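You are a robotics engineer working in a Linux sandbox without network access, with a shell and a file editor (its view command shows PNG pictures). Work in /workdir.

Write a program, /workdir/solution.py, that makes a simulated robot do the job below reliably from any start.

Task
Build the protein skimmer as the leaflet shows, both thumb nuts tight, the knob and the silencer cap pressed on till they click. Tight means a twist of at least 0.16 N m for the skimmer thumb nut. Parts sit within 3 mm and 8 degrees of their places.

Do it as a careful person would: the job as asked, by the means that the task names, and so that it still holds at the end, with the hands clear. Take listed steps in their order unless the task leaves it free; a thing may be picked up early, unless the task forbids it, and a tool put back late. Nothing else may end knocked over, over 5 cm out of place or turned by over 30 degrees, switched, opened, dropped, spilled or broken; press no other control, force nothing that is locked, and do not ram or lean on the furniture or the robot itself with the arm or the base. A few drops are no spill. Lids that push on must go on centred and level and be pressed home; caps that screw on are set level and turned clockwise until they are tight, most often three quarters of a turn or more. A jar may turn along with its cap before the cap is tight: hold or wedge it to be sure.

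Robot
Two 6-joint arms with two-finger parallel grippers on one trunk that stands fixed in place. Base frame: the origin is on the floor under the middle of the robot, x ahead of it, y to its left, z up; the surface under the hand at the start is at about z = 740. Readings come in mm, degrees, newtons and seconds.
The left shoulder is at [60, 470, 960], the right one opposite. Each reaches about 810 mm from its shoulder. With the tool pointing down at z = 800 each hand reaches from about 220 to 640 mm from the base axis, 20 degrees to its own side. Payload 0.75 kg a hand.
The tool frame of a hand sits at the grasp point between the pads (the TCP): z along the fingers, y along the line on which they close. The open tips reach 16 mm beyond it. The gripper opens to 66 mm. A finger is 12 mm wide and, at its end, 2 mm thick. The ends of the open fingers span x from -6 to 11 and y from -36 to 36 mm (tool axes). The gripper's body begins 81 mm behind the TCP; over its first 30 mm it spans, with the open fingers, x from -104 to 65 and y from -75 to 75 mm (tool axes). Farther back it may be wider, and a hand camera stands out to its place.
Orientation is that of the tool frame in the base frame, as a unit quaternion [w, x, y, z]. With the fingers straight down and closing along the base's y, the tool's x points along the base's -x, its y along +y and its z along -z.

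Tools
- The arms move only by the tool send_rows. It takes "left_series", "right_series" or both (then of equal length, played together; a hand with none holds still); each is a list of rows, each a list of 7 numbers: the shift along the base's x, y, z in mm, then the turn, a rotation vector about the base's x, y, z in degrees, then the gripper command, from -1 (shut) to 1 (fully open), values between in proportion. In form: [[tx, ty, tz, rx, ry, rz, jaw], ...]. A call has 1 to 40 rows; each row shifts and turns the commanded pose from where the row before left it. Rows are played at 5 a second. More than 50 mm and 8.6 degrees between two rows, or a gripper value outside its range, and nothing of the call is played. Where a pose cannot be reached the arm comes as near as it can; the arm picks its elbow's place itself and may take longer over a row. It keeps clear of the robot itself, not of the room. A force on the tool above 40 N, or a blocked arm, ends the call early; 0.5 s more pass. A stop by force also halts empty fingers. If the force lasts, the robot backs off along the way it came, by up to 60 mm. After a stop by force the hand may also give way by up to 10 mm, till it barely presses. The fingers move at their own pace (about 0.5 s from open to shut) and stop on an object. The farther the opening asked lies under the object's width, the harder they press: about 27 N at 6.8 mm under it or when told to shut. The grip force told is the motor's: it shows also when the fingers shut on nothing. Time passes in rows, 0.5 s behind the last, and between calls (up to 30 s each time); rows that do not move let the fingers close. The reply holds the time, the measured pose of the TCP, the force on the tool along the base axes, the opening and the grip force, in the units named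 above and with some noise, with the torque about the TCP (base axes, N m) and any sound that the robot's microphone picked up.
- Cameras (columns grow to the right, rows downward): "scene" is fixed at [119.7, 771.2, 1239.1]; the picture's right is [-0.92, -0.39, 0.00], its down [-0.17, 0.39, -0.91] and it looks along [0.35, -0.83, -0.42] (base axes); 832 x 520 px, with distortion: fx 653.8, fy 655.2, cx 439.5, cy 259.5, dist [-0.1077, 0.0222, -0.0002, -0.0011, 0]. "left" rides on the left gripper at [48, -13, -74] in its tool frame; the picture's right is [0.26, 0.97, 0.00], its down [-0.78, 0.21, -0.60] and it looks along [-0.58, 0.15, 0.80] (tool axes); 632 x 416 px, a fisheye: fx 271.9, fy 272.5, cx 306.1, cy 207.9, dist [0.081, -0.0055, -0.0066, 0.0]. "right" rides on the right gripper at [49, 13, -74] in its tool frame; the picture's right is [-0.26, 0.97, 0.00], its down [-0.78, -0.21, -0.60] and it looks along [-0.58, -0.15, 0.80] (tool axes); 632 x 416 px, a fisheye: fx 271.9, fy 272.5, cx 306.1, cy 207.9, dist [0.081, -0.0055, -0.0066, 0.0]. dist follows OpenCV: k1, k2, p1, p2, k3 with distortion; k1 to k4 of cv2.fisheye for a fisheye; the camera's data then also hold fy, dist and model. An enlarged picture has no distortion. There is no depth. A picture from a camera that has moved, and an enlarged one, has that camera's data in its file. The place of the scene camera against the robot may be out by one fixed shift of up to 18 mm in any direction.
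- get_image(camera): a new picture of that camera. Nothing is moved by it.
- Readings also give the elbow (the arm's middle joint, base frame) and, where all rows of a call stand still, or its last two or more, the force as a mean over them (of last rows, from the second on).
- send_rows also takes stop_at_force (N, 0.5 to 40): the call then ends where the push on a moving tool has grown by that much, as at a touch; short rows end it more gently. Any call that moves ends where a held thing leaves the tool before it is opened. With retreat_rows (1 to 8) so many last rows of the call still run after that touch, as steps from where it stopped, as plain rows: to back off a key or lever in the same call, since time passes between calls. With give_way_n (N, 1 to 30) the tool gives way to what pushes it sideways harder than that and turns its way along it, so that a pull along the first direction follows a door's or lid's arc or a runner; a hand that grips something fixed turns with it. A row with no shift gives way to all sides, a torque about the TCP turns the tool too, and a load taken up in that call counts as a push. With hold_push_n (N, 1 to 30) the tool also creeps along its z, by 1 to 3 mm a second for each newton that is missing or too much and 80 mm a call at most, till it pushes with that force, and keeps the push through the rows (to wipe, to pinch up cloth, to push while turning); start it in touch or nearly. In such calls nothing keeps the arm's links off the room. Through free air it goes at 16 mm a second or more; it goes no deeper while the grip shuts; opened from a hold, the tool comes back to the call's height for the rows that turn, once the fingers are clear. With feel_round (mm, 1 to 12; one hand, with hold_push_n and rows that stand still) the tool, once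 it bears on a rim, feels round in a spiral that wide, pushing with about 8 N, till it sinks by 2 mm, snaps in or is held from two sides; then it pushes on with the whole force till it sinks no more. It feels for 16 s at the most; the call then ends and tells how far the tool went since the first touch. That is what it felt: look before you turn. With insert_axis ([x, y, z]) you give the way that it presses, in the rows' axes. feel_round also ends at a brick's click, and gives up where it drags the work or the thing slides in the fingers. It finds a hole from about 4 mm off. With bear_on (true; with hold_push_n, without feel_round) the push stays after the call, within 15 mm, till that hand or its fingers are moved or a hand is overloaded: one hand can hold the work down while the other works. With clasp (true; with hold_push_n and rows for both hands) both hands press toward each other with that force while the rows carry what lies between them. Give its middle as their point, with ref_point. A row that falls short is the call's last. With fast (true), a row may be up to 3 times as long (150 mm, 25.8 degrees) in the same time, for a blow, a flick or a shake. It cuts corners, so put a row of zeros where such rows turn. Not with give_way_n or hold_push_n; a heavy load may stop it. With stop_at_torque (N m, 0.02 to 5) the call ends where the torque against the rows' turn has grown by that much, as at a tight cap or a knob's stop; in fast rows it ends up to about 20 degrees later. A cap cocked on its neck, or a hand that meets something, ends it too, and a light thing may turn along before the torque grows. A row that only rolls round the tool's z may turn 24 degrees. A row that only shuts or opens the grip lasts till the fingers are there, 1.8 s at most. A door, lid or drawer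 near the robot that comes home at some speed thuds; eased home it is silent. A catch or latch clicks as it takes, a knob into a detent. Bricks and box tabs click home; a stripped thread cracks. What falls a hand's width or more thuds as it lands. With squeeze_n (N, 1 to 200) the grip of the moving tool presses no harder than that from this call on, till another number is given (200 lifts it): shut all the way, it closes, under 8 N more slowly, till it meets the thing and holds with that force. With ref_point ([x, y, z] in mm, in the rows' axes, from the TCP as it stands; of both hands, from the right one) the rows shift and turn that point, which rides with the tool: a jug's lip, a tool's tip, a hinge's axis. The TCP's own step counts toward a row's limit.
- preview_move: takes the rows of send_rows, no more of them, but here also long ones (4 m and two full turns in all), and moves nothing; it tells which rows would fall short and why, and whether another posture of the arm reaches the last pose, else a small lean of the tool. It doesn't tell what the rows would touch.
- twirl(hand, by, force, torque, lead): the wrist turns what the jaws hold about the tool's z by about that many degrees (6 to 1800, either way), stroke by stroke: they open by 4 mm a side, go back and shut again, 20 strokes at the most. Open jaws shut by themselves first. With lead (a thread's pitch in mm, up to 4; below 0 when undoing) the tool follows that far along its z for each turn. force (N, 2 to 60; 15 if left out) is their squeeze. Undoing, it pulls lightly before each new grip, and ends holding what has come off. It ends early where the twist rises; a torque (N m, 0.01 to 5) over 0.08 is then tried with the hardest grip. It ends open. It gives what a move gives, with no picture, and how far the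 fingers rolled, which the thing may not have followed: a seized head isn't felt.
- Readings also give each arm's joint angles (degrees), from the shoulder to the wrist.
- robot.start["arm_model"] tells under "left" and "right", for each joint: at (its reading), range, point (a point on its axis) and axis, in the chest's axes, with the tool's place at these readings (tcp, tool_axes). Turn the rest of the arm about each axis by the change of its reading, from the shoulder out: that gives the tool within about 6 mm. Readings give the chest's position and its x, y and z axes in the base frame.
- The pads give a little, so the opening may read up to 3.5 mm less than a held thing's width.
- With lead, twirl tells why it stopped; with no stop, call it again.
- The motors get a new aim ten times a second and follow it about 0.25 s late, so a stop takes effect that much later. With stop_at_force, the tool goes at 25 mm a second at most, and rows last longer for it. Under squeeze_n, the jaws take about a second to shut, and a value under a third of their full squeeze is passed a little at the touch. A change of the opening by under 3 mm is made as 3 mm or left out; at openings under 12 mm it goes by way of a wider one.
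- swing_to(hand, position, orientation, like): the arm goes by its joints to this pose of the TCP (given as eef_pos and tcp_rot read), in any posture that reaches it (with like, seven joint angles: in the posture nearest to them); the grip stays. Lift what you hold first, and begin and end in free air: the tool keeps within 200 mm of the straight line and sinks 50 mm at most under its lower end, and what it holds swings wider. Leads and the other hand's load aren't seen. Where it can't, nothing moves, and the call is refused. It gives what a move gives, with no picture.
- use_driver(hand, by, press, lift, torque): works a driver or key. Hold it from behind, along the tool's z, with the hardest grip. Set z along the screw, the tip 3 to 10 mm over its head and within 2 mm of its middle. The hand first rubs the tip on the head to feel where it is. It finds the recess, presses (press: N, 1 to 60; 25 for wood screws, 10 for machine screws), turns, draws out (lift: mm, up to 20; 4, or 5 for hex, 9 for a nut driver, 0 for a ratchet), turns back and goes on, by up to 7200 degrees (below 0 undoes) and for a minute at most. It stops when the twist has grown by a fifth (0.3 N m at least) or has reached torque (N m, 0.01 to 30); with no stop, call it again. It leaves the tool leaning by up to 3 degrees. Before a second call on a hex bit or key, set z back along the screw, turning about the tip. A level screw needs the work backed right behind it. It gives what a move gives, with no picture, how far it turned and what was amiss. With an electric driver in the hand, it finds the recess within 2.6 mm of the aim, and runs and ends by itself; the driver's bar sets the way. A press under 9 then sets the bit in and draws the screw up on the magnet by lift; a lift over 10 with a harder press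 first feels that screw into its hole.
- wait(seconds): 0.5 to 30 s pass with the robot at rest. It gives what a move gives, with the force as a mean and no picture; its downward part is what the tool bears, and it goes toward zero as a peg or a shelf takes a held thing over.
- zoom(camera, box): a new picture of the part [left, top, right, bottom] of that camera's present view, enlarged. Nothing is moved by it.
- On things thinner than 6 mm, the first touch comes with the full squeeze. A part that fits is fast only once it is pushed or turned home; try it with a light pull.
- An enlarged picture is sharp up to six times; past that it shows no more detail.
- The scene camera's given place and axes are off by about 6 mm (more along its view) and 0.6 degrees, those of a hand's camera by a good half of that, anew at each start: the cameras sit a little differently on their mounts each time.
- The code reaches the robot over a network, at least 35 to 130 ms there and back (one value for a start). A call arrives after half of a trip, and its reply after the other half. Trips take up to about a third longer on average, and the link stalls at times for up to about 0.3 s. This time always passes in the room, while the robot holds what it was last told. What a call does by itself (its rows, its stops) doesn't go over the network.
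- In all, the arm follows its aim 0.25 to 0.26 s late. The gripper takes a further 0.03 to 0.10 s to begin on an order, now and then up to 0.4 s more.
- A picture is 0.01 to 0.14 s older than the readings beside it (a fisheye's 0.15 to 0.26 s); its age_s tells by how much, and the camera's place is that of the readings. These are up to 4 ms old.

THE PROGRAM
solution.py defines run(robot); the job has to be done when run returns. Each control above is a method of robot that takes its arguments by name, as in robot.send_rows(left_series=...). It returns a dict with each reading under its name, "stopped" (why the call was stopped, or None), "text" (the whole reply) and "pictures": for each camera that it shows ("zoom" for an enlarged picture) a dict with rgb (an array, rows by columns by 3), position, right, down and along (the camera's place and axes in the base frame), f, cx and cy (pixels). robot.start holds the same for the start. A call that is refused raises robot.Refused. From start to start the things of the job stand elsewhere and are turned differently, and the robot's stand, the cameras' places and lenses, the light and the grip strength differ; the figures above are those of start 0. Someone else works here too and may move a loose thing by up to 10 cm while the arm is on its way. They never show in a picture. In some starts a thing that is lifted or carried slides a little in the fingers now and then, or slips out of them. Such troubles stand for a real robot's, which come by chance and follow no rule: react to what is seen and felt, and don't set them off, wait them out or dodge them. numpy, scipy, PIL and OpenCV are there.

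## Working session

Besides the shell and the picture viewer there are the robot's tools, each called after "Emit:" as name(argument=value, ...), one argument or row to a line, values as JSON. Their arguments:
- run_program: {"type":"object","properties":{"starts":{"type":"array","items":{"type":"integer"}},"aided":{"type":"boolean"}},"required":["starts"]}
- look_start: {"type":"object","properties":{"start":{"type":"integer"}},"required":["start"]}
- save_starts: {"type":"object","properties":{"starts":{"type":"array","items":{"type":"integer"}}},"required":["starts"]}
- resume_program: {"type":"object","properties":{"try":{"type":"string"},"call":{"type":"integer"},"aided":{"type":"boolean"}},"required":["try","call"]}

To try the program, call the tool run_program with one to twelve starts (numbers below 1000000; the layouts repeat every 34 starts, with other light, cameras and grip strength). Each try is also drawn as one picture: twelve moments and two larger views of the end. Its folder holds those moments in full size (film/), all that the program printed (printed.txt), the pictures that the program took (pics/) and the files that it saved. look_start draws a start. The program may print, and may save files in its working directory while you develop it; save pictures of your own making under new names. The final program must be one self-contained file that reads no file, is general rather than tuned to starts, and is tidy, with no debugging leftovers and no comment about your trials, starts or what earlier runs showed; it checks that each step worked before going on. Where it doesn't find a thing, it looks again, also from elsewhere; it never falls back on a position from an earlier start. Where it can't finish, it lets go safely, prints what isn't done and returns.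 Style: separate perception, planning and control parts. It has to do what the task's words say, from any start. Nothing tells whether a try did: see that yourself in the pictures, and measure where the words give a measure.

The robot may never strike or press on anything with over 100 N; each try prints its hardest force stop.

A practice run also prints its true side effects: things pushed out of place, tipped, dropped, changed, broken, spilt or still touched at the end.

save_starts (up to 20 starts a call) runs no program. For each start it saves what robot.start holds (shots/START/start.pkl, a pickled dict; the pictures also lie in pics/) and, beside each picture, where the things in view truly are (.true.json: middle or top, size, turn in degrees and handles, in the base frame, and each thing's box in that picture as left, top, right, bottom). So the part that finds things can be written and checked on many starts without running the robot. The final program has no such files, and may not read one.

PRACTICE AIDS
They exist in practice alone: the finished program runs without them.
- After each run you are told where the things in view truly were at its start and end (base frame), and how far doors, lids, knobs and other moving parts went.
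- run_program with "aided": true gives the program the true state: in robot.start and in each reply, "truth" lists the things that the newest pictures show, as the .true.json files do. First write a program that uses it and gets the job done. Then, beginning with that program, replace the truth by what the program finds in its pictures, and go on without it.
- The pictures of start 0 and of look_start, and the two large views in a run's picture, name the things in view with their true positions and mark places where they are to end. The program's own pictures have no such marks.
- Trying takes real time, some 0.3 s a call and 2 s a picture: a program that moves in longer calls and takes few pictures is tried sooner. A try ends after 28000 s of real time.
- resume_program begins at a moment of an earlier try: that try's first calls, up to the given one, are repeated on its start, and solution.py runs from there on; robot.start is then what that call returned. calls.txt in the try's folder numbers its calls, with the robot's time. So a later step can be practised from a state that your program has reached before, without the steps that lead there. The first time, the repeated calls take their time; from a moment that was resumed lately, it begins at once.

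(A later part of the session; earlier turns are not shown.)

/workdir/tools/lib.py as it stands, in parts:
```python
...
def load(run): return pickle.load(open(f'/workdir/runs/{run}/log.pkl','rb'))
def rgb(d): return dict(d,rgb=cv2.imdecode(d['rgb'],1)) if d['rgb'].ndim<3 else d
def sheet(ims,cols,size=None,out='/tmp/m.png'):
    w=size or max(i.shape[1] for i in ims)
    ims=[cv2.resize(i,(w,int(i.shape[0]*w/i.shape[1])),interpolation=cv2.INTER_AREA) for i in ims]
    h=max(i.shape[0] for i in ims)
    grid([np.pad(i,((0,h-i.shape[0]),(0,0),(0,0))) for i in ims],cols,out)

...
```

View /workdir/runs/057_start163/film.png

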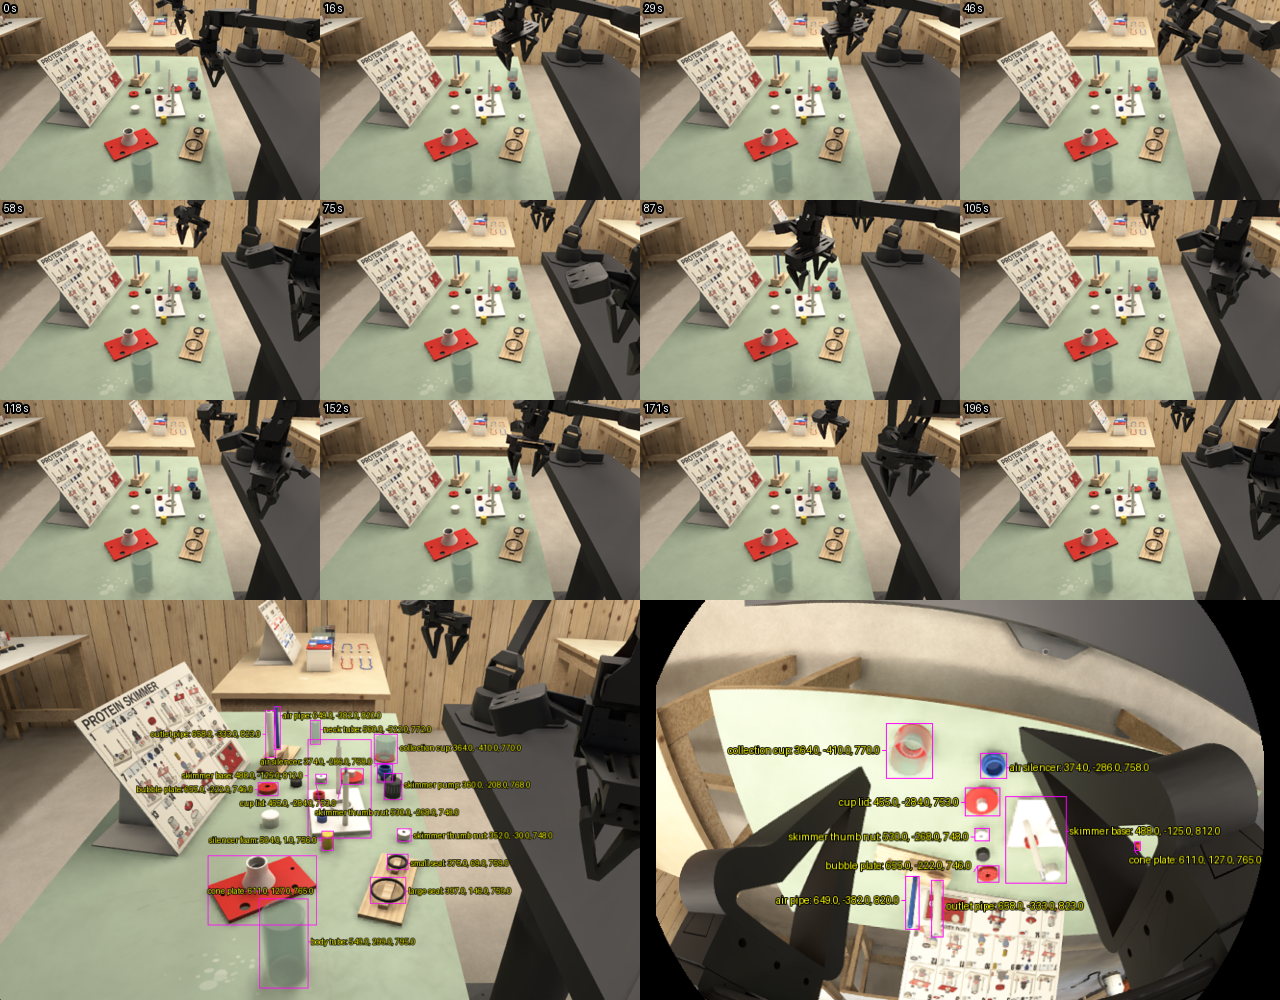

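```bash
cd /workdir; sh tools/mk.sh exp/survey.py; grep -n -B2 -A40 "^def likeness" src/d_edges.py; sed -n 1,75p src/d_edges.py
```

```text
53-
54-
55:def likeness(colours):
56-    """How much balanced colours look like each material, from 0 to 1, along a new last axis."""
57-    r, g, b = np.moveaxis(np.log(colours + 0.03), -1, 0)
58-    green, warm, light = g - (r + b) / 2, r - b, colours.max(-1)
59-    grey = ramp(np.abs(warm), 0.42, 0.28) * ramp(r - g, 0.25, 0.15)
60-    like = np.zeros(colours.shape[:-1] + (FINGER + 1,), np.float32)
61-    like[..., TABLE] = ramp(green, 0.072, 0.122) * grey * ramp(light, 0.15, 0.3)
62-    like[..., WHITE] = ramp(green, 0.132, 0.082) * grey * ramp(light, 0.35, 0.5)
63-    like[..., RED] = ramp(r - g, 0.25, 0.45) * ramp(green, -0.04, -0.12)
64-    like[..., BLUE] = ramp(warm, -0.3, -0.55)
65-    like[..., YELLOW] = ramp(g - b, 0.55, 0.8) * ramp(green, 0.1, 0.2)
66-    like[..., BLACK] = like[..., FINGER] = ramp(light, 0.6, 0.38) * ramp(np.abs(warm), 0.7, 0.45)
67-    like[..., WOOD] = ramp(warm, 0.25, 0.38) * ramp(np.abs(green - 0.04), 0.14, 0.08) * ramp(light, 0.25, 0.4)
68-    return like
69-
70-
71-KNOWN_COLOUR = np.isin(np.arange(FINGER + 1), (TABLE, WHITE, RED, BLUE, YELLOW, BLACK, WOOD, FINGER))
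72-
73-
74-class Outline:
75-    """The edge points that a shape shows in a picture, with the materials expected on their two sides."""
76-
77-    def __init__(self, picture, solids, T, others, scale=1.0, most=450):
78-        eye = inv(T)[:3, 3]
79-        rows = []
80-        for k, solid in enumerate(solids):
81-            if solid.outlined:
82-                reach = max(norm(eye - np.clip(eye, solid.low, solid.high)), 40.0)
83-                for points, tangents, f0, f1 in solid.outline(eye, max(5, 2.5 * scale) * reach / picture.f):
84-                    rows.append(np.c_[points, tangents, np.tile([k, f0, f1, solid.material], (len(points), 1))])
85-        rows = np.vstack(rows)
86-        seen = apply(T, rows[:, :3])
87-        rows = rows[(seen[:, 2] > 5) & picture.contains(picture.project(seen), 3 * scale)]
88-        rows = rows[spread(len(rows), 4 * most)]
89-        seen = apply(T, rows[:, :3])
90-        pixels = picture.project(seen)
91-        along = unit(picture.project(seen + 0.01 * rows[:, 3:6] @ T[:3, :3].T) - pixels)
92-        normals = np.c_[-along[:, 1], along[:, 0]]
93-        offsets = np.array([-0.3, 0.3, -2.0 * scale, 2.0 * scale])
94-        rays = picture.rays((pixels + offsets[:, None, None] * normals).reshape(-1, 2))
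95-        depth, material, owner, face = (a.reshape(4, -1) for a in cast_rays([(solids, T), *others], rays))


# ======================================================================
# Perception: pictures, colours and the fit of an outline to a picture
# ======================================================================

def ramp(value, zero, one):
    return np.clip((value - zero) / (one - zero), 0, 1)


def tint(colours):
    """How green and how warm colours are."""
    return np.log(colours + 1.0) @ np.array([[-0.5, 0.4], [1.0, 0.0], [-0.5, -0.4]])


def commonest(colours):
    """The colour of the tint that most of some colours share."""
    alike = max(cKDTree(tint(colours)).query_ball_point(tint(colours), 0.025), key=len)
    return np.median(colours[alike], axis=0)


class Picture:
    """An undistorted picture with its colours balanced on the table top, at any coarseness."""

    TABLE_COLOUR = np.array([0.88, 1.0, 0.82], np.float32)
    CONTRAST = np.array([[0.33, 0.34, 0.33], [-1.4, 2.8, -1.4], [1.2, 0.0, -1.2]], np.float32)

    def __init__(self, data, usual_table):
        self.rgb = data["rgb"]
        self.f, self.centre = data["f"], np.array([data["cx"], data["cy"]])
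        self.size = np.array(self.rgb.shape[1::-1])
        small = cv2.resize(self.rgb, (64, 64), interpolation=cv2.INTER_AREA).reshape(-1, 3)
        alike = (np.linalg.norm(tint(small) - tint(usual_table), axis=1) < 0.04) & (small[:, 1] > 50)
        self.table_share = alike.mean()
        self.table = np.percentile(small[alike], 60, axis=0) if self.table_share > 0.1 else usual_table

    def level(self, scale):
        """The balanced picture shrunk by a factor."""
        image = self.rgb * (self.TABLE_COLOUR / self.table).astype(np.float32)
        if scale > 1:
            image = cv2.resize(image, None, fx=1 / scale, fy=1 / scale, interpolation=cv2.INTER_AREA)
        return cv2.GaussianBlur(image, (0, 0), 0.7)

    def project(self, points):
        return points[..., :2] / np.maximum(points[..., 2:], 1e-3) * self.f + self.centre

    def rays(self, pixels):
        return unit(np.c_[(pixels - self.centre) / self.f, np.ones(len(pixels))])

    def contains(self, pixels, margin=0):
        return np.all((pixels > margin) & (pixels < self.size - 1 - margin), axis=-1)


def likeness(colours):
    """How much balanced colours look like each material, from 0 to 1, along a new last axis."""
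    r, g, b = np.moveaxis(np.log(colours + 0.03), -1, 0)
    green, warm, light = g - (r + b) / 2, r - b, colours.max(-1)
    grey = ramp(np.abs(warm), 0.42, 0.28) * ramp(r - g, 0.25, 0.15)
    like = np.zeros(colours.shape[:-1] + (FINGER + 1,), np.float32)
    like[..., TABLE] = ramp(green, 0.072, 0.122) * grey * ramp(light, 0.15, 0.3)
    like[..., WHITE] = ramp(green, 0.132, 0.082) * grey * ramp(light, 0.35, 0.5)
    like[..., RED] = ramp(r - g, 0.25, 0.45) * ramp(green, -0.04, -0.12)
    like[..., BLUE] = ramp(warm, -0.3, -0.55)
    like[..., YELLOW] = ramp(g - b, 0.55, 0.8) * ramp(green, 0.1, 0.2)
    like[..., BLACK] = like[..., FINGER] = ramp(light, 0.6, 0.38) * ramp(np.abs(warm), 0.7, 0.45)
    like[..., WOOD] = ramp(warm, 0.25, 0.38) * ramp(np.abs(green - 0.04), 0.14, 0.08) * ramp(light, 0.25, 0.4)
    return like


KNOWN_COLOUR = np.isin(np.arange(FINGER + 1), (TABLE, WHITE, RED, BLUE, YELLOW, BLACK, WOOD, FINGER))


class Outline:
    """The edge points that a shape shows in a picture, with the materials expected on their two sides."""
```

Emit:
run_program(
  starts=[163],
  aided=true,
)

```text
start 163: the program ran to its end; ended at 185 s after 140 calls; force stops 0; side effects: none; picture: runs/058_start163/film.png
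truly, at the start (base frame, mm): skimmer base middle [488.0, -125.0, 812.0], turned -83.0 degrees; large seal middle [397.0, 146.0, 759.0], turned -107.0 degrees; skimmer pump middle [360.0, -208.0, 768.0], turned -65.0 degrees; bubble plate middle [655.0, -222.0, 746.0], turned -68.0 degrees; body tube middle [549.0, 299.0, 795.0], turned -166.0 degrees; cone plate middle [611.0, 127.0, 765.0], turned 34.0 degrees; outlet pipe middle [658.0, -333.0, 823.0], turned -101.0 degrees; air pipe middle [649.0, -382.0, 820.0], turned -101.0 degrees; air silencer middle [374.0, -286.0, 758.0], turned 117.0 degrees; silencer foam middle [504.0, 1.0, 756.0], turned -161.0 degrees; neck tube middle [560.0, -522.0, 772.0], turned -171.0 degrees; small seal middle [375.0, 69.0, 759.0], turned -107.0 degrees; collection cup middle [364.0, -410.0, 770.0], turned 114.0 degrees; cup lid middle [455.0, -284.0, 753.0], turned -87.0 degrees; skimmer thumb nut middle [352.0, -30.0, 748.0], turned 34.0 degrees; skimmer thumb nut middle [530.0, -268.0, 748.0], turned -36.0 degrees
truly, at the end (base frame, mm): skimmer base middle [488.0, -125.0, 812.0], turned -83.0 degrees; large seal middle [397.0, 146.0, 759.0], turned -107.0 degrees; skimmer pump middle [360.0, -208.0, 768.0], turned -65.0 degrees; bubble plate middle [655.0, -222.0, 746.0], turned -68.0 degrees; body tube middle [549.0, 299.0, 795.0], turned -166.0 degrees; cone plate middle [611.0, 127.0, 765.0], turned 34.0 degrees; outlet pipe middle [658.0, -333.0, 823.0], turned -101.0 degrees; air pipe middle [649.0, -382.0, 820.0], turned -101.0 degrees; air silencer middle [374.0, -286.0, 758.0], turned 117.0 degrees; silencer foam middle [504.0, 1.0, 756.0], turned -161.0 degrees; neck tube middle [560.0, -522.0, 772.0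], turned -171.0 degrees; small seal middle [375.0, 69.0, 759.0], turned -107.0 degrees; collection cup middle [364.0, -410.0, 770.0], turned 114.0 degrees; cup lid middle [455.0, -284.0, 753.0], turned -87.0 degrees; skimmer thumb nut middle [352.0, -30.0, 748.0], turned 34.0 degrees; skimmer thumb nut middle [530.0, -268.0, 748.0], turned -36.0 degrees
```

```bash
cd /workdir; cut -c1-130 runs/058_start163/dbg.txt | grep -v "fit " | tail -95; grep "fit " runs/058_start163/dbg.txt | cut -c1-150 | head -20; cat tools/lib.py | head -70
```

```text
30 50| offsets [ 0.2   0.04 -0.36 -5.49 -1.66 -1.31]
43 73| offsets [-0.41  0.07  0.2  -1.28 -0.08  2.45]
91 121|   guess seal board 0.67+0.19 [395.13 100.27 740.  ] -107 tilt 0 to 0
91 121|   guess seal board 0.30+0.19 [402.01 124.04 740.  ] 73 tilt 0 to 0
91 121|   guess seal board 0.24+0.15 [407.8  142.97 740.  ] 73 tilt 0 to 0
91 121|   guess seal board 0.23+0.15 [401.75 122.99 740.  ] -107 tilt 0 to 0
91 121|   guess pipe stand 0.32+0.12 [ 645.49 -426.78  740.  ] 78 tilt 0 to 0
91 121|   guess pipe stand 0.56+0.12 [ 656.88 -367.33  740.  ] -101 tilt 0 to 0
91 121|   guess pipe stand 0.22+0.11 [ 649.85 -405.86  740.  ] 79 tilt 0 to 0
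91 121|   guess cone plate 0.50+0.20 [614.82 129.26 740.  ] -146 tilt 0 to 0
91 121|   guess cone plate 0.83+0.20 [628.66 107.75 740.  ] 34 tilt 0 to 0
91 121|   guess cone plate 0.31+0.13 [595.96 116.42 740.  ] -146 tilt 0 to 0
91 121|   guess cone plate 0.28+0.13 [609.39  94.12 740.  ] 33 tilt 0 to 0
91 121|   guess cup lid 0.82+0.24 [ 460.67 -292.03  740.  ] 0 tilt 0 to 0
91 121|   guess cup lid 0.21+0.22 [ 658.64 -225.63  740.  ] 0 tilt 0 to 0
91 121|   guess cup lid 0.35+0.13 [ 368.26 -418.92  740.  ] 0 tilt 0 to 0
91 121|   guess cup lid 0.18+0.09 [ 780.95 -330.26  740.  ] 0 tilt 0 to 0
91 121|   guess bubble plate 0.76+0.23 [ 661.69 -231.29  740.  ] 0 tilt 0 to 0
91 121|   guess bubble plate 0.18+0.09 [ 380.74 -288.87  740.  ] 0 tilt 0 to 0
91 121|   guess bubble plate 0.22+0.08 [ 782.79 -328.28  740.  ] 0 tilt 0 to 0
91 121|   guess bubble plate 0.25+0.08 [ 370.19 -206.66  740.  ] 0 tilt 0 to 0
91 121|   guess collection cup 0.63+0.34 [ 367.87 -416.93  740.  ] 0 tilt 0 to 0
91 121|   guess collection cup 0.26+0.12 [ 786.1  -326.93  740.  ] 0 tilt 0 to 0
91 121|   guess collection cup 0.20+0.12 [ 756.06 -364.27  740.  ] 0 tilt 0 to 0
91 121|   guess collection cup 0.21+0.11 [ 869.62 -215.5   740.  ] 0 tilt 0 to 0
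91 121|   guess pump 0.75+0.23 [ 366.04 -214.21  740.  ] 0 tilt 0 to 0
91 121|   guess pump 0.15+0.12 [ 578.44 -259.8   740.  ] 0 tilt 0 to 0
91 121|   guess pump 0.23+0.11 [ 383.29 -291.88  740.  ] 0 tilt 0 to 0
91 121|   guess knob 0.73+0.23 [ 595.58 -258.54  740.  ] 0 tilt 0 to 0
91 121|   guess silencer cap 0.52+0.20 [633.42 -85.44 740.  ] 0 tilt 0 to 0
91 121|   guess silencer cap 0.56+0.14 [ 379.67 -292.52  740.  ] 0 tilt 0 to 0
91 121|   guess silencer cap 0.08+0.14 [812.61 527.28 740.  ] 0 tilt 0 to 0
91 121|   guess first nut 0.56+0.21 [360.33 -36.39 740.  ] 0 tilt 0 to 0
91 121|   guess first nut 0.08+0.15 [827.12 520.63 740.  ] 0 tilt 0 to 0
91 121|   guess first nut 0.40+0.15 [ 535.41 -276.55  740.  ] 0 tilt 0 to 0
91 121|   guess second nut 0.08+0.15 [827.12 520.63 740.  ] 0 tilt 0 to 0
91 121|   guess second nut 0.40+0.15 [ 535.41 -276.55  740.  ] 0 tilt 0 to 0
91 121|   guess second nut 0.23+0.14 [ 739.74 -338.64  740.  ] 0 tilt 0 to 0
91 121|   guess silencer 0.77+0.21 [ 378.98 -292.5   740.  ] 0 tilt 0 to 0
91 121|   guess silencer 0.24+0.05 [505.79  -8.2  740.  ] 0 tilt 0 to 0
91 121|   guess silencer 0.11+0.05 [ 835.01 -394.9   740.  ] 0 tilt 0 to 0
91 121|   guess foam 0.89+0.18 [512.73  -6.22 740.  ] 0 tilt 0 to 0
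91 121|   guess foam 0.07+0.10 [494.16 -21.47 740.  ] 0 tilt 0 to 0
91 121|   guess foam 0.13+0.08 [ 839.09 -388.24  740.  ] 0 tilt 0 to 0
91 121|   guess body tube 0.50+0.19 [560.16 291.81 740.  ] 0 tilt 0 to 0
91 121|   guess neck tube 0.50+0.28 [ 562.21 -531.34  740.  ] 0 tilt 0 to 0
91 121|   guess neck tube 0.39+0.13 [ 799.13 -372.73  740.  ] 0 tilt 0 to 0
91 121|   guess neck tube 0.29+0.12 [ 830.2  -294.69  740.  ] 0 tilt 0 to 0
91 121|   guess neck tube 0.21+0.11 [ 816.47 -385.89  740.  ] 0 tilt 0 to 0
140 185|   guess second nut 0.36+0.16 [ 535.71 -276.8   740.  ] 0 tilt 0 to 0
140 185|   guess second nut 0.08+0.15 [827.12 520.63 740.  ] 0 tilt 0 to 0
140 185| GAVE UP not found: second nut
5 6|    fit left fingers q0.91 n419 [-0.6  1.  -2.7  0.   0.   0.1]
8 9|    fit left fingers q0.92 n418 [-0.   1.1 -2.7  0.  -0.1  0.1]
11 12|    fit right fingers q0.94 n449 [ 3.8 -3.2 -3.5 -0.  -0.  -0. ]
14 16|    fit left base q0.22 n450 [-12.1   0.3  13.5  -1.2  -6.8  -5.4]
14 16|    fit left base q0.37 n203 [  5.9  -6.4 -19.2   5.4  -2.5  -1.6]
14 16|    fit left base q0.22 n450 [ -8.8 -29.8  12.8  -2.2  -7.3  -5.6]
14 16|    fit left base q0.39 n199 [  8.9 -36.5 -19.3   5.5  -2.5  -1.6]
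17 23|    fit left base q0.17 n450 [-14.7  -2.9  18.3   2.1  -7.7   3.5]
17 23|    fit left base q0.50 n322 [  7.   -3.  -14.4   4.9  -3.1   3. ]
17 23|    fit left base q0.07 n354 [ -3.4 -23.9 -13.9   2.2   2.6  11.3]
17 23|    fit left base q0.51 n325 [  7.  -42.  -14.4   4.9  -3.1   3. ]
20 30|    fit left base q0.56 n450 [ 2.4  1.4  0.   0.2 -0.3  0.3]
23 35|    fit left base q0.64 n450 [ 1.2 -0.2 -0.3  0.1 -0.   0. ]
26 42|    fit left base q0.65 n450 [ 0.3  1.  -0.1  0.  -0.2 -0. ]
29 46|    fit left base q0.56 n450 [ 0.7 -0.9  0.8 -0.  -0.1 -0.1]
33 54|    fit right base q0.44 n450 [-0.3 26.1  1.8  1.2  0.8  4.4]
36 59|    fit right base q0.48 n450 [ 0.2  2.2  1.7  0.4 -0.2  0.1]
39 66|    fit right base q0.45 n450 [-0.2 -0.3  0.1 -0.   0.  -0. ]
42 70|    fit right base q0.52 n450 [-0.4 -0.1  0.1  0.   0.1 -0. ]
import sys,glob,os
sys.path.insert(0,'/workdir/tools')
for _f in sorted(glob.glob('/workdir/src/*.py'))+['/workdir/exp/common.py']:
    exec(compile(open(_f).read(),_f,'exec'))
from plot import panel,grid
def load(run): return pickle.load(open(f'/workdir/runs/{run}/log.pkl','rb'))
def rgb(d): return dict(d,rgb=cv2.imdecode(d['rgb'],1)) if d['rgb'].ndim<3 else d
def sheet(ims,cols,size=None,out='/tmp/m.png'):
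    w=size or max(i.shape[1] for i in ims)
    ims=[cv2.resize(i,(w,int(i.shape[0]*w/i.shape[1])),interpolation=cv2.INTER_AREA) for i in ims]
    h=max(i.shape[0] for i in ims)
    grid([np.pad(i,((0,h-i.shape[0]),(0,0),(0,0))) for i in ims],cols,out)

class Replay:
    Refused=RuntimeError
    def __init__(s,run): s.L=load(run); s.start=s.L[0]['rep']; s.k=0
    def __getattr__(s,name):
        def f(**kw):
            s.k+=1; e=s.L[s.k]; assert e['call']==name,(s.k,name,e['call']); return dict(e['rep'],pictures={c:rgb(p) for c,p in e['rep']['pictures'].items()})
        return f
def views(run,name,lo=0,hi=1e9):
    L={e['n']:e for e in load(run)}; V=[]
    for v in pickle.load(open(f'/workdir/runs/{run}/fits.pkl','rb')):
        if v['name']==name and lo<=v['n']<=hi:
            v['pic']=Picture(rgb(L[v['n']]['rep']['pictures']['zoom']),v['table']); v['others']=[(SHAPES[s] if isinstance(s,str) else [Block(m,c) for m,c in s],T,True) for s,T in v['others']]; V.append(v)
    return V
```

```bash
cd /workdir; cat src/f_eyes.py | sed -n 1,215p
```

```text
# ======================================================================
# Perception: cameras
# ======================================================================

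def camera_pose(data):
    U, _, V = np.linalg.svd(np.array([data["right"], data["down"], data["along"]]).T)
    return pose(data["position"], U @ V)


class Camera:
    """The fisheye camera on a hand."""

    SHARPEST_BOX = 100

    def __init__(self, robot, estimate, arm):
        self.robot, self.name, self.arm = robot, arm.side, arm
        self.lens = robot.start["pictures"][arm.side]
        self.size = np.array(self.lens["rgb"].shape[1::-1])
        self.frame = Frame(estimate, arm.tool, inv(arm.read_pose) @ camera_pose(self.lens), spreads(2.8, 2.8, 0.35, 0.35))
        on_table = self.pixels(lattice(range(260, 640, 15), range(-450, 451, 15), [TABLE_Z])).astype(int)
        columns, rows = on_table[np.all((on_table >= 0) & (on_table < self.size), axis=1)].T
        colours = self.lens["rgb"][rows, columns]
        self.table = commonest(colours[colours[:, 1] > 0.6 * np.percentile(colours[:, 1], 70)])

    def pixels(self, points):
        """Where points of the room lie in the camera's own, distorted picture."""
        seen, lens = apply(inv(self.frame.T), points), self.lens
        out = np.minimum(np.arctan2(np.linalg.norm(seen[:, :2], axis=1), seen[:, 2])[:, None], 1.3)
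        out = out * (1 + lens["dist"][0] * out ** 2 + lens["dist"][1] * out ** 4)
        return unit(seen[:, :2]) * out * lens["f"] + [lens["cx"], lens["cy"]]

    def take(self, points, margin=6):
        """An enlarged picture round some points of the room; None if they are out of view."""
        pixels = self.pixels(points)
        low, high = np.maximum(pixels.min(0) - margin, 0), np.minimum(pixels.max(0) + margin, self.size)
        if np.any(high - low < 2 * margin):
            return None
        lacking = np.maximum(self.SHARPEST_BOX - (high - low), 0) / 2
        low, high = np.maximum(low - lacking, 0), np.minimum(high + lacking, self.size)
        data = self.robot.zoom(camera=self.name, box=[int(v) for v in (*low, *high)])["pictures"]["zoom"]
        picture = Picture(data, self.table)
        if picture.table_share > 0.3:
            self.table = picture.table
        return picture


class Thing:
    """A part of the kit, or a stand that parts lie on."""

    def __init__(self, name, kind, estimate):
        self.name, self.kind, self.solids = name, kind, SHAPES[kind]
        self.corners = bounds(self.solids)
        self.height = self.corners[:, 2].max()
        self.round = all(isinstance(solid, Lathe) for solid in self.solids)
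        self.glassy = any(solid.material == GLASS for solid in self.solids)
        self.radius = self.corners[:, 0].max()
        self.steady = self.height < 8 * self.radius
        self.frame = Frame(estimate, None, np.eye(4), spreads())
        self.located, self.secured, self.goal = False, False, None
        self.tilts = (0,)
        self.pushes, self.retries = 0, 0

    @property
    def T(self):
        return self.frame.T

    def standing_spread(self, level, T=None):
        """How far off the pose of a thing that rests on the table may be."""
        like_all_round = self.round and abs((self.T if T is None else T)[2, 2]) > 0.99
        return spreads(level, 0.1, 0.03, 0 if like_all_round else 0.7 * level)


class World:
    """The arms, the cameras and the things, and how pictures correct what is known of them."""

    def __init__(self, robot):
        self.estimate = estimate = Estimate()
        self.arms = [Arm(robot, side, estimate) for side in ("left", "right")]
        self.eyes = {arm: Camera(robot, estimate, arm) for arm in self.arms}
        self.things = {name: Thing(name, name, estimate) for name in SHAPES if name != "thumb nut"}
        self.things.update({name: Thing(name, "thumb nut", estimate) for name in ("first nut", "second nut")})
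        self.table = table_top(lattice((250, 750), (-500, 500)))

    def other(self, arm):
        return self.arms[arm is self.arms[0]]

    def located(self):
        lost = [thing.frame for thing in self.things.values() if not thing.located]
        return [thing for thing in self.things.values() if thing.located and not any(map(thing.frame.hangs_on, lost))]

    def holder(self, thing):
        return next((arm for arm in self.arms if thing.frame.parent is arm.tool), None)

    def held_by(self, arm):
        return [thing for thing in self.located() if self.holder(thing) is arm]

    def marks(self, part, host):
        """The things of the skimmer against which a part is measured."""
        base, plate = self.things["base"], self.things["cone plate"]
        return list(dict.fromkeys([plate if plate.frame.parent is base.frame and plate is not part else base, host]))

    def clicks(self):
        return sum(arm.clicks for arm in self.arms)

    def inland(self, points):
        """How far points lie inside the table's edge."""
        sides = self.table[0].planes[np.abs(self.table[0].planes[:, 2]) < 0.5]
        return -(points[:, :2] @ sides[:, :2].T + sides[:, 3]).max(1)

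    def thing_under(self, point, radius):
        """A thing on the table that reaches into a circle round a point, or None."""
        return next((thing for thing in self.located() if thing.frame.parent is None
                     and np.linalg.norm((apply(thing.T, cloud(thing.kind)) - point)[:, :2], axis=1).min() < radius), None)

    def jostle(self, thing, amount):
        """A thing may have shifted within its play, and so may all that it stands on."""
        for each in self.located():
            if each is not thing and not thing.frame.hangs_on(each.frame):
                continue
            if each.frame.parent:
                play = spreads(0.1, 0.1, 0.1, 0 if each.round else 0.1)
                self.estimate.loosen(each.frame, play * (amount if each is thing else 0.5))
            else:
                self.estimate.loosen(each.frame, each.standing_spread(0.3 * amount) * [1, 1, 0, 0, 0, 1], pose(each.T[:3, 3]))

    def lose(self, thing):
        """All that is known of a thing is that it lies somewhere near where it was, and may have fallen over."""
        below = resting(thing.kind, 0, thing.T[:2, 3], yaw_of(thing.T))
        self.estimate.put(thing.frame, None, below, thing.standing_spread(30, below))
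        thing.located = thing.secured = False
        thing.tilts = (0, *FALLEN_TILTS.get(thing.kind, ()))
        for arm in self.arms:
            arm.load = sum(GRIPS[held.kind].weight for held in self.held_by(arm))

    def slipped(self, arm, thing, amount):
        """A held thing may have slid or swung between the pads."""
        self.estimate.loosen(thing.frame, amount * np.array([1, 0.2, 1, 0.4 * DEG, 2 * DEG, 0.7 * DEG]), arm.T @ pose(PADS))

    def in_view(self, camera, picture, but):
        """What may hide a thing or show behind it: solids, their pose in the camera's axes, and whether that is fixed."""
        back = inv(camera.frame.T)
        placed = [(thing.solids, thing.T, not thing.frame.hangs_on(but)) for thing in self.located() if thing.frame is not but]
        for arm in self.arms:
            bodies = arm.bodies(arm.angles, None if arm.tool is but else arm.width, arm is not camera.arm)
            placed += [(solids, T, True) for solids, T in bodies]
        shown = [(self.table, back, True)]
        for solids, T, fixed in placed:
            corners = apply(back @ T, bounds(solids))
            pixels = picture.project(corners)
            if np.any(corners[:, 2] > 0) and np.all((pixels.max(0) > 0) & (pixels.min(0) < picture.size)):
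                shown.append((solids, back @ T, fixed))
        return shown

    def fit(self, camera, picture, solids, frame):
        guess, covariance = self.estimate.expected(frame, camera.frame)
        return Fit(picture, solids, guess, covariance, self.in_view(camera, picture, frame)).run()

    def accept(self, camera, fit, frame):
        """Takes a fit into the estimate, allowing for the faults of the shapes."""
        doubt = np.diag(spreads(0.06, 0.06, 0.04, 0.04) ** 2)
        doubt[:3, :3] += np.outer(fit.T[:3, 3], fit.T[:3, 3]) * 0.007 ** 2
        soften = np.linalg.inv(np.eye(6) + fit.information @ doubt)
        pull = fit.pull - fit.information @ twist_between(fit.guess, fit.T)
        self.estimate.observe(frame, camera.frame, fit.T, soften @ fit.information, soften @ pull)

    def picture(self, camera, points):
        if any(arm.unsettled for arm in self.arms):
            reply = camera.robot.wait(seconds=0.5)
            for arm in self.arms:
                arm.take(reply)
                arm.unsettled = False
        return camera.take(points)

    def look(self, camera, *things, around=None, least=0.3):
        """Measures things in one new picture; gives those that were seen well."""
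        if around is None:
            around = np.vstack([apply(thing.T, thing.corners) for thing in things])
        picture, seen = self.picture(camera, around), []
        for thing in things if picture is not None else ():
            fit = self.fit(camera, picture, thing.solids, thing.frame)
            if fit.quality > least and fit.count > 30:
                self.accept(camera, fit, thing.frame)
                seen.append(thing)
        return seen

    def measure(self, cameras, part, host, point):
        """Measures a part against the skimmer, from the working hand and from aside."""
        base, marks = self.things["base"], self.marks(part, host)
        around = np.vstack([apply(part.T, part.corners), point + lattice((-32, 32), (-32, 32), (-22, 5))])
        seen = []
        for watcher in cameras[1:]:
            seen += self.look(watcher, base) if base in marks else []
            seen += self.look(watcher, *(thing for thing in marks if thing is not base), part, around=around)
        seen += self.look(cameras[0], *marks, part, around=around)
        if not set(marks) & set(seen):
            raise Trouble(f"the {host.name} is not seen where it should be")
        if part not in seen:
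            raise Trouble(f"the {part.name} is not seen where it should be")

    def fit_fingers(self, arm):
        picture = self.picture(self.eyes[arm], apply(arm.T, [[4, -46, 16], [4, 46, 16], [-10, 0, -10]]))
        return self.fit(self.eyes[arm], picture, fingers(arm.width), arm.tool)
```

```bash
cd /workdir; cat > /tmp/a1.py <<'E'
import sys; sys.path.insert(0,'/workdir/tools')
from lib import *
L=load('058_start163')
ims=[];
for e in L[1:]:
    if e['call']=='zoom':
        im=rgb(e['rep']['pictures']['zoom'])['rgb']
        print(e['n'],e.get('kw',{}).get('camera'),im.shape,np.percentile(im.reshape(-1,3),[50,70],axis=0).ravel(),(im[...,1]>=253).mean().round(2))
        if e['n'] in range(33,43) or e['n'] in range(68,92): ims.append(im)
sheet(ims[:12],4,400)
E
python3 /tmp/a1.py
```

```text
5 left (632, 632, 3) [174. 190. 163. 186. 203. 175.] 0.0
8 left (632, 632, 3) [184. 198. 171. 196. 213. 183.] 0.02
11 right (632, 632, 3) [228. 207. 159. 247. 226. 174.] 0.02
14 left (632, 632, 3) [181. 187. 161. 205. 212. 184.] 0.03
17 left (632, 632, 3) [160. 163. 142. 182. 192. 165.] 0.03
20 left (632, 632, 3) [180. 197. 169. 190. 207. 178.] 0.08
23 left (632, 632, 3) [169. 183. 157. 182. 195. 167.] 0.06
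26 left (632, 632, 3) [162. 175. 150. 173. 186. 160.] 0.04
29 left (632, 632, 3) [173. 189. 161. 187. 199. 171.] 0.09
33 right (632, 632, 3) [218. 199. 153. 230. 209. 162.] 0.07
36 right (632, 632, 3) [221. 201. 154. 233. 212. 164.] 0.08
39 right (632, 632, 3) [217. 199. 153. 229. 209. 161.] 0.04
42 right (632, 632, 3) [207. 188. 144. 220. 197. 153.] 0.0
46 left (632, 632, 3) [141. 138. 127. 175. 174. 158.] 0.0
49 left (632, 632, 3) [160. 171. 150. 170. 187. 160.] 0.0
52 left (632, 632, 3) [170. 183. 159. 182. 200. 172.] 0.0
55 left (632, 632, 3) [166. 181. 155. 178. 193. 166.] 0.0
58 left (632, 632, 3) [187. 200. 170. 207. 221. 188.] 0.04
61 left (632, 632, 3) [173. 186. 159. 188. 204. 175.] 0.0
64 left (632, 632, 3) [166. 171. 151. 189. 199. 172.] 0.02
67 left (632, 632, 3) [159. 161. 142. 182. 190. 166.] 0.01
70 right (632, 632, 3) [218. 185. 149. 239. 206. 161.] 0.0
73 right (632, 632, 3) [236. 216. 166. 244. 223. 173.] 0.0
76 right (632, 632, 3) [214. 193. 149. 224. 204. 157.] 0.0
79 right (632, 632, 3) [219. 196. 151. 234. 211. 163.] 0.05
82 right (632, 632, 3) [212. 194. 148. 229. 208. 161.] 0.08
85 right (632, 632, 3) [188. 169. 130. 201. 183. 141.] 0.0
88 right (632, 632, 3) [198. 161. 129. 222. 198. 154.] 0.03
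91 right (632, 632, 3) [206. 167. 134. 236. 204. 162.] 0.03
94 left (632, 632, 3) [113. 109. 105. 159. 158. 143.] 0.0
97 left (632, 632, 3) [166. 164. 147. 180. 195. 168.] 0.0
100 left (632, 632, 3) [152. 169. 145. 167. 184. 159.] 0.0
103 left (632, 632, 3) [156. 173. 148. 174. 189. 163.] 0.0
106 left (632, 632, 3) [151. 165. 141. 167. 179. 152.] 0.0
109 left (632, 632, 3) [166. 175. 149. 180. 192. 164.] 0.02
112 left (632, 632, 3) [171. 164. 146. 198. 211. 182.] 0.02
115 left (632, 632, 3) [135. 132. 118. 171. 188. 161.] 0.01
118 right (632, 632, 3) [153. 117.  98. 228. 193. 154.] 0.02
121 right (632, 632, 3) [220. 201. 154. 229. 210. 162.] 0.0
124 right (632, 632, 3) [227. 204. 158. 239. 218. 169.] 0.02
127 right (632, 632, 3) [199. 175. 136. 216. 196. 151.] 0.0
130 right (632, 632, 3) [184. 166. 127. 204. 182. 142.] 0.0
133 right (632, 632, 3) [196. 176. 135. 212. 192. 148.] 0.02
137 right (632, 632, 3) [179. 147. 118. 210. 189. 146.] 0.01
140 right (632, 632, 3) [159. 118.  93. 202. 176. 138.] 0.0
```

View /tmp/m.png

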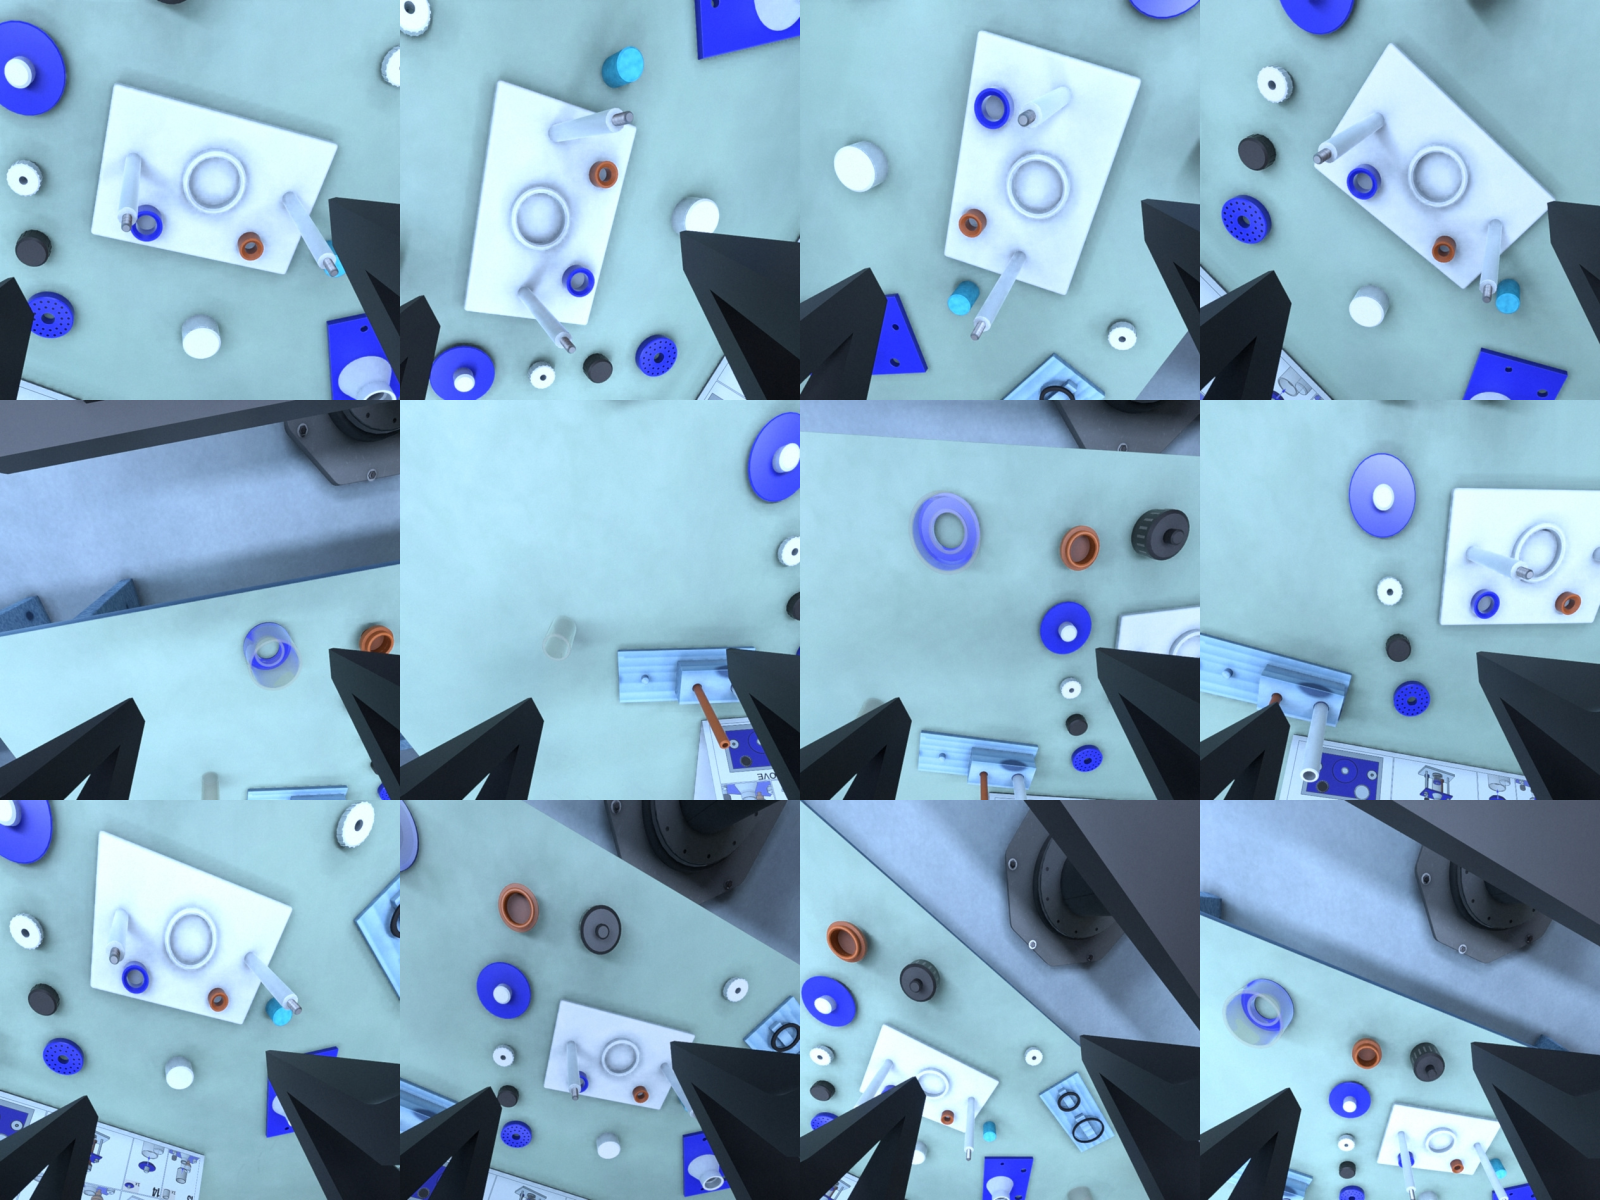

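```bash
cd /workdir; sed -n 95,260p src/d_edges.py; cat > /tmp/a2.py <<'E'
import sys; sys.path.insert(0,'/workdir/tools')
from lib import *
L={e['n']:e for e in load('058_start163')}
im=rgb(L[79]['rep']['pictures']['zoom'])['rgb']
x,y=int(189*632/400),int(191*632/400)
print(im[y-2,x-26:x+28:3])
E
python3 /tmp/a2.py; cat /tmp/rb.py | head -40; ls /tmp/sv | wc -l; ls /tmp/*.py
```

```text
        depth, material, owner, face = (a.reshape(4, -1) for a in cast_rays([(solids, T), *others], rays))
        own = (owner[:2] == rows[:, 6]) & ((face[:2] == rows[:, 7]) | (face[:2] == rows[:, 8]))
        glass = rows[:, 9] == GLASS
        visible = np.where(glass, (depth[:2] > np.linalg.norm(seen, axis=1) - 1.5).all(0),
                           own.any(0) & ((owner[0] != owner[1]) | (face[0] != face[1])))
        clean = (material[0] == material[2]) & (material[1] == material[3])
        contour = (material[2] != material[3]) & KNOWN_COLOUR[material[2:]].any(0) & ~glass
        contour &= ~np.isin(material[2:], (BLACK, FINGER)).all(0)
        keep = np.flatnonzero(visible & clean)
        keep = keep[spread(len(keep), most)]
        self.points, self.normals = rows[keep, :3], normals[keep]
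        self.sides, self.contour, self.glass = material[2:, keep], contour[keep], glass[keep]
        self.weights = np.where(self.contour, 1.0, np.where(self.glass, 0.7, 0.35))

    def __len__(self):
        return len(self.points)

    def jacobian(self, picture, T):
        """Pixels that each point moves along its normal for a twist of the shape, in the camera's axes."""
        seen = apply(T, self.points)
        n = self.normals * picture.f / seen[:, 2:]
        pull = np.c_[n, -(n * seen[:, :2]).sum(1) / seen[:, 2]]
        return np.c_[pull, np.cross(seen - T[:3, 3], pull)]

    def strength(self, step):
        """From 0 to 1, how clear an edge a step in colour is; one row for each point."""
        soft = np.where(self.glass, 0.035, 0.07)[:, None]
        return step ** 2 / (step ** 2 + soft ** 2)

    def agreement(self, first_before, first_after, second_before, second_after):
        """From 0 to 1, how well the change of material across an edge is the expected one."""
        change = np.maximum(first_before - first_after, second_after - second_before)
        both = (first_before - first_after + second_after - second_before) / 2
        agree = np.where(KNOWN_COLOUR[self.sides].all(0)[:, None], (change + both) / 2, change)
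        return np.where(self.contour[:, None], np.clip(0.15 + 1.1 * agree, 0, 1), 1)


def spread(count, most):
    """At most so many indices, evenly spread."""
    return np.arange(count) if count <= most else (np.arange(most) * (count / most)).astype(int)


def colour_step(before, after):
    return np.linalg.norm((after - before) @ Picture.CONTRAST.T, axis=-1)


class Fit:
    """A shape's pose in a camera's axes as one picture shows it."""

    def __init__(self, picture, solids, guess, spread_of_guess, others):
        self.picture, self.solids, self.others = picture, solids, others
        self.guess, self.T = guess, guess
        self.covariance = spread_of_guess + np.diag([0.02] * 3 + [1e-6] * 3)
        self.prior = np.linalg.inv(self.covariance)
        self.quality, self.count = 0.0, 0
        self.information, self.pull = np.zeros((6, 6)), np.zeros(6)

    def outline(self, T, scale, most=450):
        """The outline at a pose; what is not fixed to the camera shifts along with the shape."""
        moved = T @ inv(self.guess)
        others = [(solids, P if fixed else moved @ P) for solids, P, fixed in self.others]
        return Outline(self.picture, self.solids, T, others, scale, most)

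    def candidates(self, budget=6000, most=4):
        """The best poses on a grid over what is uncertain, and the coarseness at which they were sought."""
        outline = self.outline(self.guess, 1.0, 160)
        if len(outline) < 8:
            return [], 1.0
        root = np.linalg.cholesky(self.covariance)
        _, moves, ways = np.linalg.svd(outline.jacobian(self.picture, self.guess) @ root, full_matrices=False)
        moves = np.maximum(moves / math.sqrt(len(outline)), 1e-6)
        for scale in SCALES:
            counts = np.floor(3.2 * moves / (1.3 * scale) + 0.3)
            if np.prod(2 * counts + 1) <= 2 * budget:
                break
        axes = [np.arange(-n, n + 1) * 1.3 * scale / m for n, m in zip(counts, moves)]
        grid = np.stack(np.meshgrid(*axes), -1).reshape(-1, 6)
        grid = grid[np.linalg.norm(grid, axis=1) < 3.6]
        twists = grid @ ways @ root.T
        scores = self.score(outline, twists, scale) - 0.004 * (grid ** 2).sum(1)
        best = []
        floor = 0.75 * scores.max()
        while len(best) < most and scores.max() > floor:
            k = scores.argmax()
            best.append(nudged(self.guess, twists[k]))
            scores[np.linalg.norm((grid - grid[k]) * moves, axis=1) < 2.8 * scale] = -np.inf
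        return best, scale

    def score(self, outline, twists, scale):
        seen = apply(self.guess, outline.points)
        levers = np.cross(np.eye(3)[None], (seen - self.guess[:3, 3])[:, None])
        motion = np.concatenate([np.tile(np.eye(3), (len(seen), 1, 1)), levers], axis=1).astype(np.float32)
        pixels = self.picture.project(seen[:, None].astype(np.float32) + twists.astype(np.float32) @ motion)
        return edge_score(self.picture, outline, pixels, outline.normals[:, None], scale)

    def edges(self, outline, T, scale, reach):
        """Along each normal: where the picture has edges, and how well each suits the point."""
        centre = (self.picture.project(apply(T, outline.points)) + 0.5) / scale - 0.5
        steps = np.arange(-reach - 3, reach + 4)
        line = centre[:, None] + steps[None, :, None] * outline.normals[:, None]
        sideways = outline.normals[:, None, ::-1] * [1, -1]
        image = self.picture.level(scale)
        colours = sum(cv2.remap(image, (line + k * sideways).astype(np.float32), None, cv2.INTER_LINEAR,
                                borderMode=cv2.BORDER_REPLICATE) for k in (-1.5, 0, 1.5)) / 3
        step = colour_step(colours[:, :-2], colours[:, 2:])
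        left, middle, right = step[:, 1:-3], step[:, 2:-2], step[:, 3:-1]
        like, row = likeness(colours), np.arange(len(outline))
        first, second = like[row, :, outline.sides[0]], like[row, :, outline.sides[1]]
        suits = outline.strength(middle / (colours[:, 3:-3].mean(-1) + 0.15))
        suits = suits * outline.agreement(first[:, :-6], first[:, 6:], second[:, :-6], second[:, 6:])
        suits = suits * ((middle >= left) & (middle > right)) * (middle / (middle.max(1, keepdims=True) + 1e-9)) ** 0.25
        where = steps[3:-3] + np.clip(0.5 * (right - left) / np.maximum(2 * middle - left - right, 1e-9), -0.5, 0.5)
        return where * scale, suits

    def refine(self, T, scale, outline):
        """Pulls the outline, which may be a little too stout or slim, onto the edges near it.

        Gives the pose and the share of the outline that found an edge."""
        where, suits = self.edges(outline, T, scale, 5)
        J = outline.jacobian(self.picture, T)
        per_mm = np.linalg.norm(J[:, :3], axis=1)
        outward = outline.points * [1, 1, 0] * 0.12 / bounds(self.solids)[:, :2].max()
        swell = (J[:, :3] * (outward @ T[:3, :3].T)).sum(1)
        variance = (0.35 * scale) ** 2 + (0.08 * per_mm) ** 2
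        tolerance = np.maximum(0.9 * scale, 0.22 * per_mm)
        offset, twist, row = twist_between(self.guess, T), np.zeros(6), np.arange(len(outline))
        for width in (3.0, 2.2, 1.6, 1.2, 1.0, 1.0):
            miss = (where - (J @ twist)[:, None]) / (width * tolerance[:, None])
            belief = suits * np.exp(-0.5 * miss ** 2)
            pick = belief.argmax(1)
            found = belief[row, pick] * outline.weights
            weights = found / variance * min(1.0, 30 / max(found.sum(), 1e-6))
            weighted = weights[:, None] * (J - np.outer(swell, weights * swell @ J) / (1 + weights @ swell ** 2))
            information, pull = weighted.T @ J, weighted.T @ where[row, pick]
            twist = np.linalg.solve(information + self.prior, pull - self.prior @ offset)
        self.information, self.pull = information, pull + information @ offset
        return nudged(T, twist), found.sum() / outline.weights.sum()

    def run(self):
        starts, scale = self.candidates()
        scales = [s for s in SCALES if s <= scale][::-2]
        scales = [scale] * 2 + scales[1:] + [1.0] * (1 + (scales[-1] > 1))
        for k, scale in enumerate(scales):
            ranked = []
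            for T in starts:
                outline = self.outline(T, scale, 450 if scale == 1 else 250)
                if len(outline) >= 8:
                    ranked.append(self.refine(self.refine(T, scale, outline)[0], scale, outline) + (len(outline),))
                elif scale > 1:
                    ranked.append((T, 0.0, 0))
            ranked.sort(key=lambda entry: -entry[1])
            if not ranked:
                self.quality, self.count = 0.0, 0
                return self
            self.T, self.quality, self.count = ranked[0]
            starts = [T for T, quality, _ in ranked[:max(1, min(3 - k, len(scales) - k - 1))] if quality >= 0.8 * self.quality]
        return self


SCALES = (1.0, 1.4, 2.0, 2.8, 4.0, 5.6, 8.0, 11.0, 16.0, 22.0)


def edge_score(picture, outline, pixels, normals, scale):
    """How well an outline suits the picture at each of many placings; pixels is points by placings by 2."""
    image = picture.level(scale)
    height, width = image.shape[:2]
[[200 187 143]
 [186 171 132]
 [164 146 109]
 [255 247 213]
 [252 254 225]
 [255 255 228]
 [255 255 230]
 [250 249 223]
 [225 207 184]
 [ 76  55  34]
 [108  87  65]
 [255 255 231]
 [255 255 231]
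 [255 255 230]
 [255 255 227]
 [254 243 215]
 [180 160 125]
 [172 156 119]]
import sys; sys.path.insert(0,'/workdir/tools')
from lib import *
import lib,io
os.chdir('/tmp'); new=View.plain
fm0=Scout.find_missing
class Done(Exception): pass
def fm(s,views):
    for name in FINDING_ORDER:
        t=s.world.things[name]
        if t.located: continue
        if t.glassy:
            for tag in 'old','new':
                for v in views:
                    v.__dict__.pop('plain',None)
                    if tag=='old': v.plain=1
                DBG['f']=f=io.StringIO(); t.located=False; Chart(s.world,views).find(t)
                print(RUN[-12:].ljust(12),name[:4],tag,' '.join('%s(%s)'%(l.split(name)[1].split()[0],','.join('%.0f'%float(x) for x in l.split('[')[1].split()[:2])) for l in f.getvalue().splitlines() if 'guess' in l),flush=True)
        else: Chart(s.world,views).find(t)
    if os.environ.get('P'): sheet([(v.picture.rgb*(0.4+0.6*v.plain[...,None])).astype(np.uint8) for v in views],4,300)
    raise Done
Scout.find_missing=fm
for RUN in sys.argv[1:]:
    DBG['f']=io.StringIO()
    try:
        r=Replay(RUN); w=World(r); J=Job(w); J.scout.calibrate(); J.scout.survey()
    except Done: pass
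    except Exception as e: print(RUN,'ERR',repr(e)[:80])
49
/tmp/a.py
/tmp/a1.py
/tmp/a2.py
/tmp/args.py
/tmp/b.py
/tmp/cache.py
/tmp/cap.py
/tmp/e.py
/tmp/gs.py
/tmp/mem.py
/tmp/n25.py
/tmp/rb.py
/tmp/rf.py
/tmp/seal.py
/tmp/sv.py
/tmp/t.py
/tmp/t1.py
/tmp/t10.py
/tmp/t11.py
/tmp/t12.py
/tmp/t13.py
/tmp/t2.py
/tmp/t3.py
/tmp/t4.py
/tmp/t5.py
/tmp/t6.py
/tmp/t7.py
/tmp/t8.py
/tmp/t9.py
/tmp/tab.py
```

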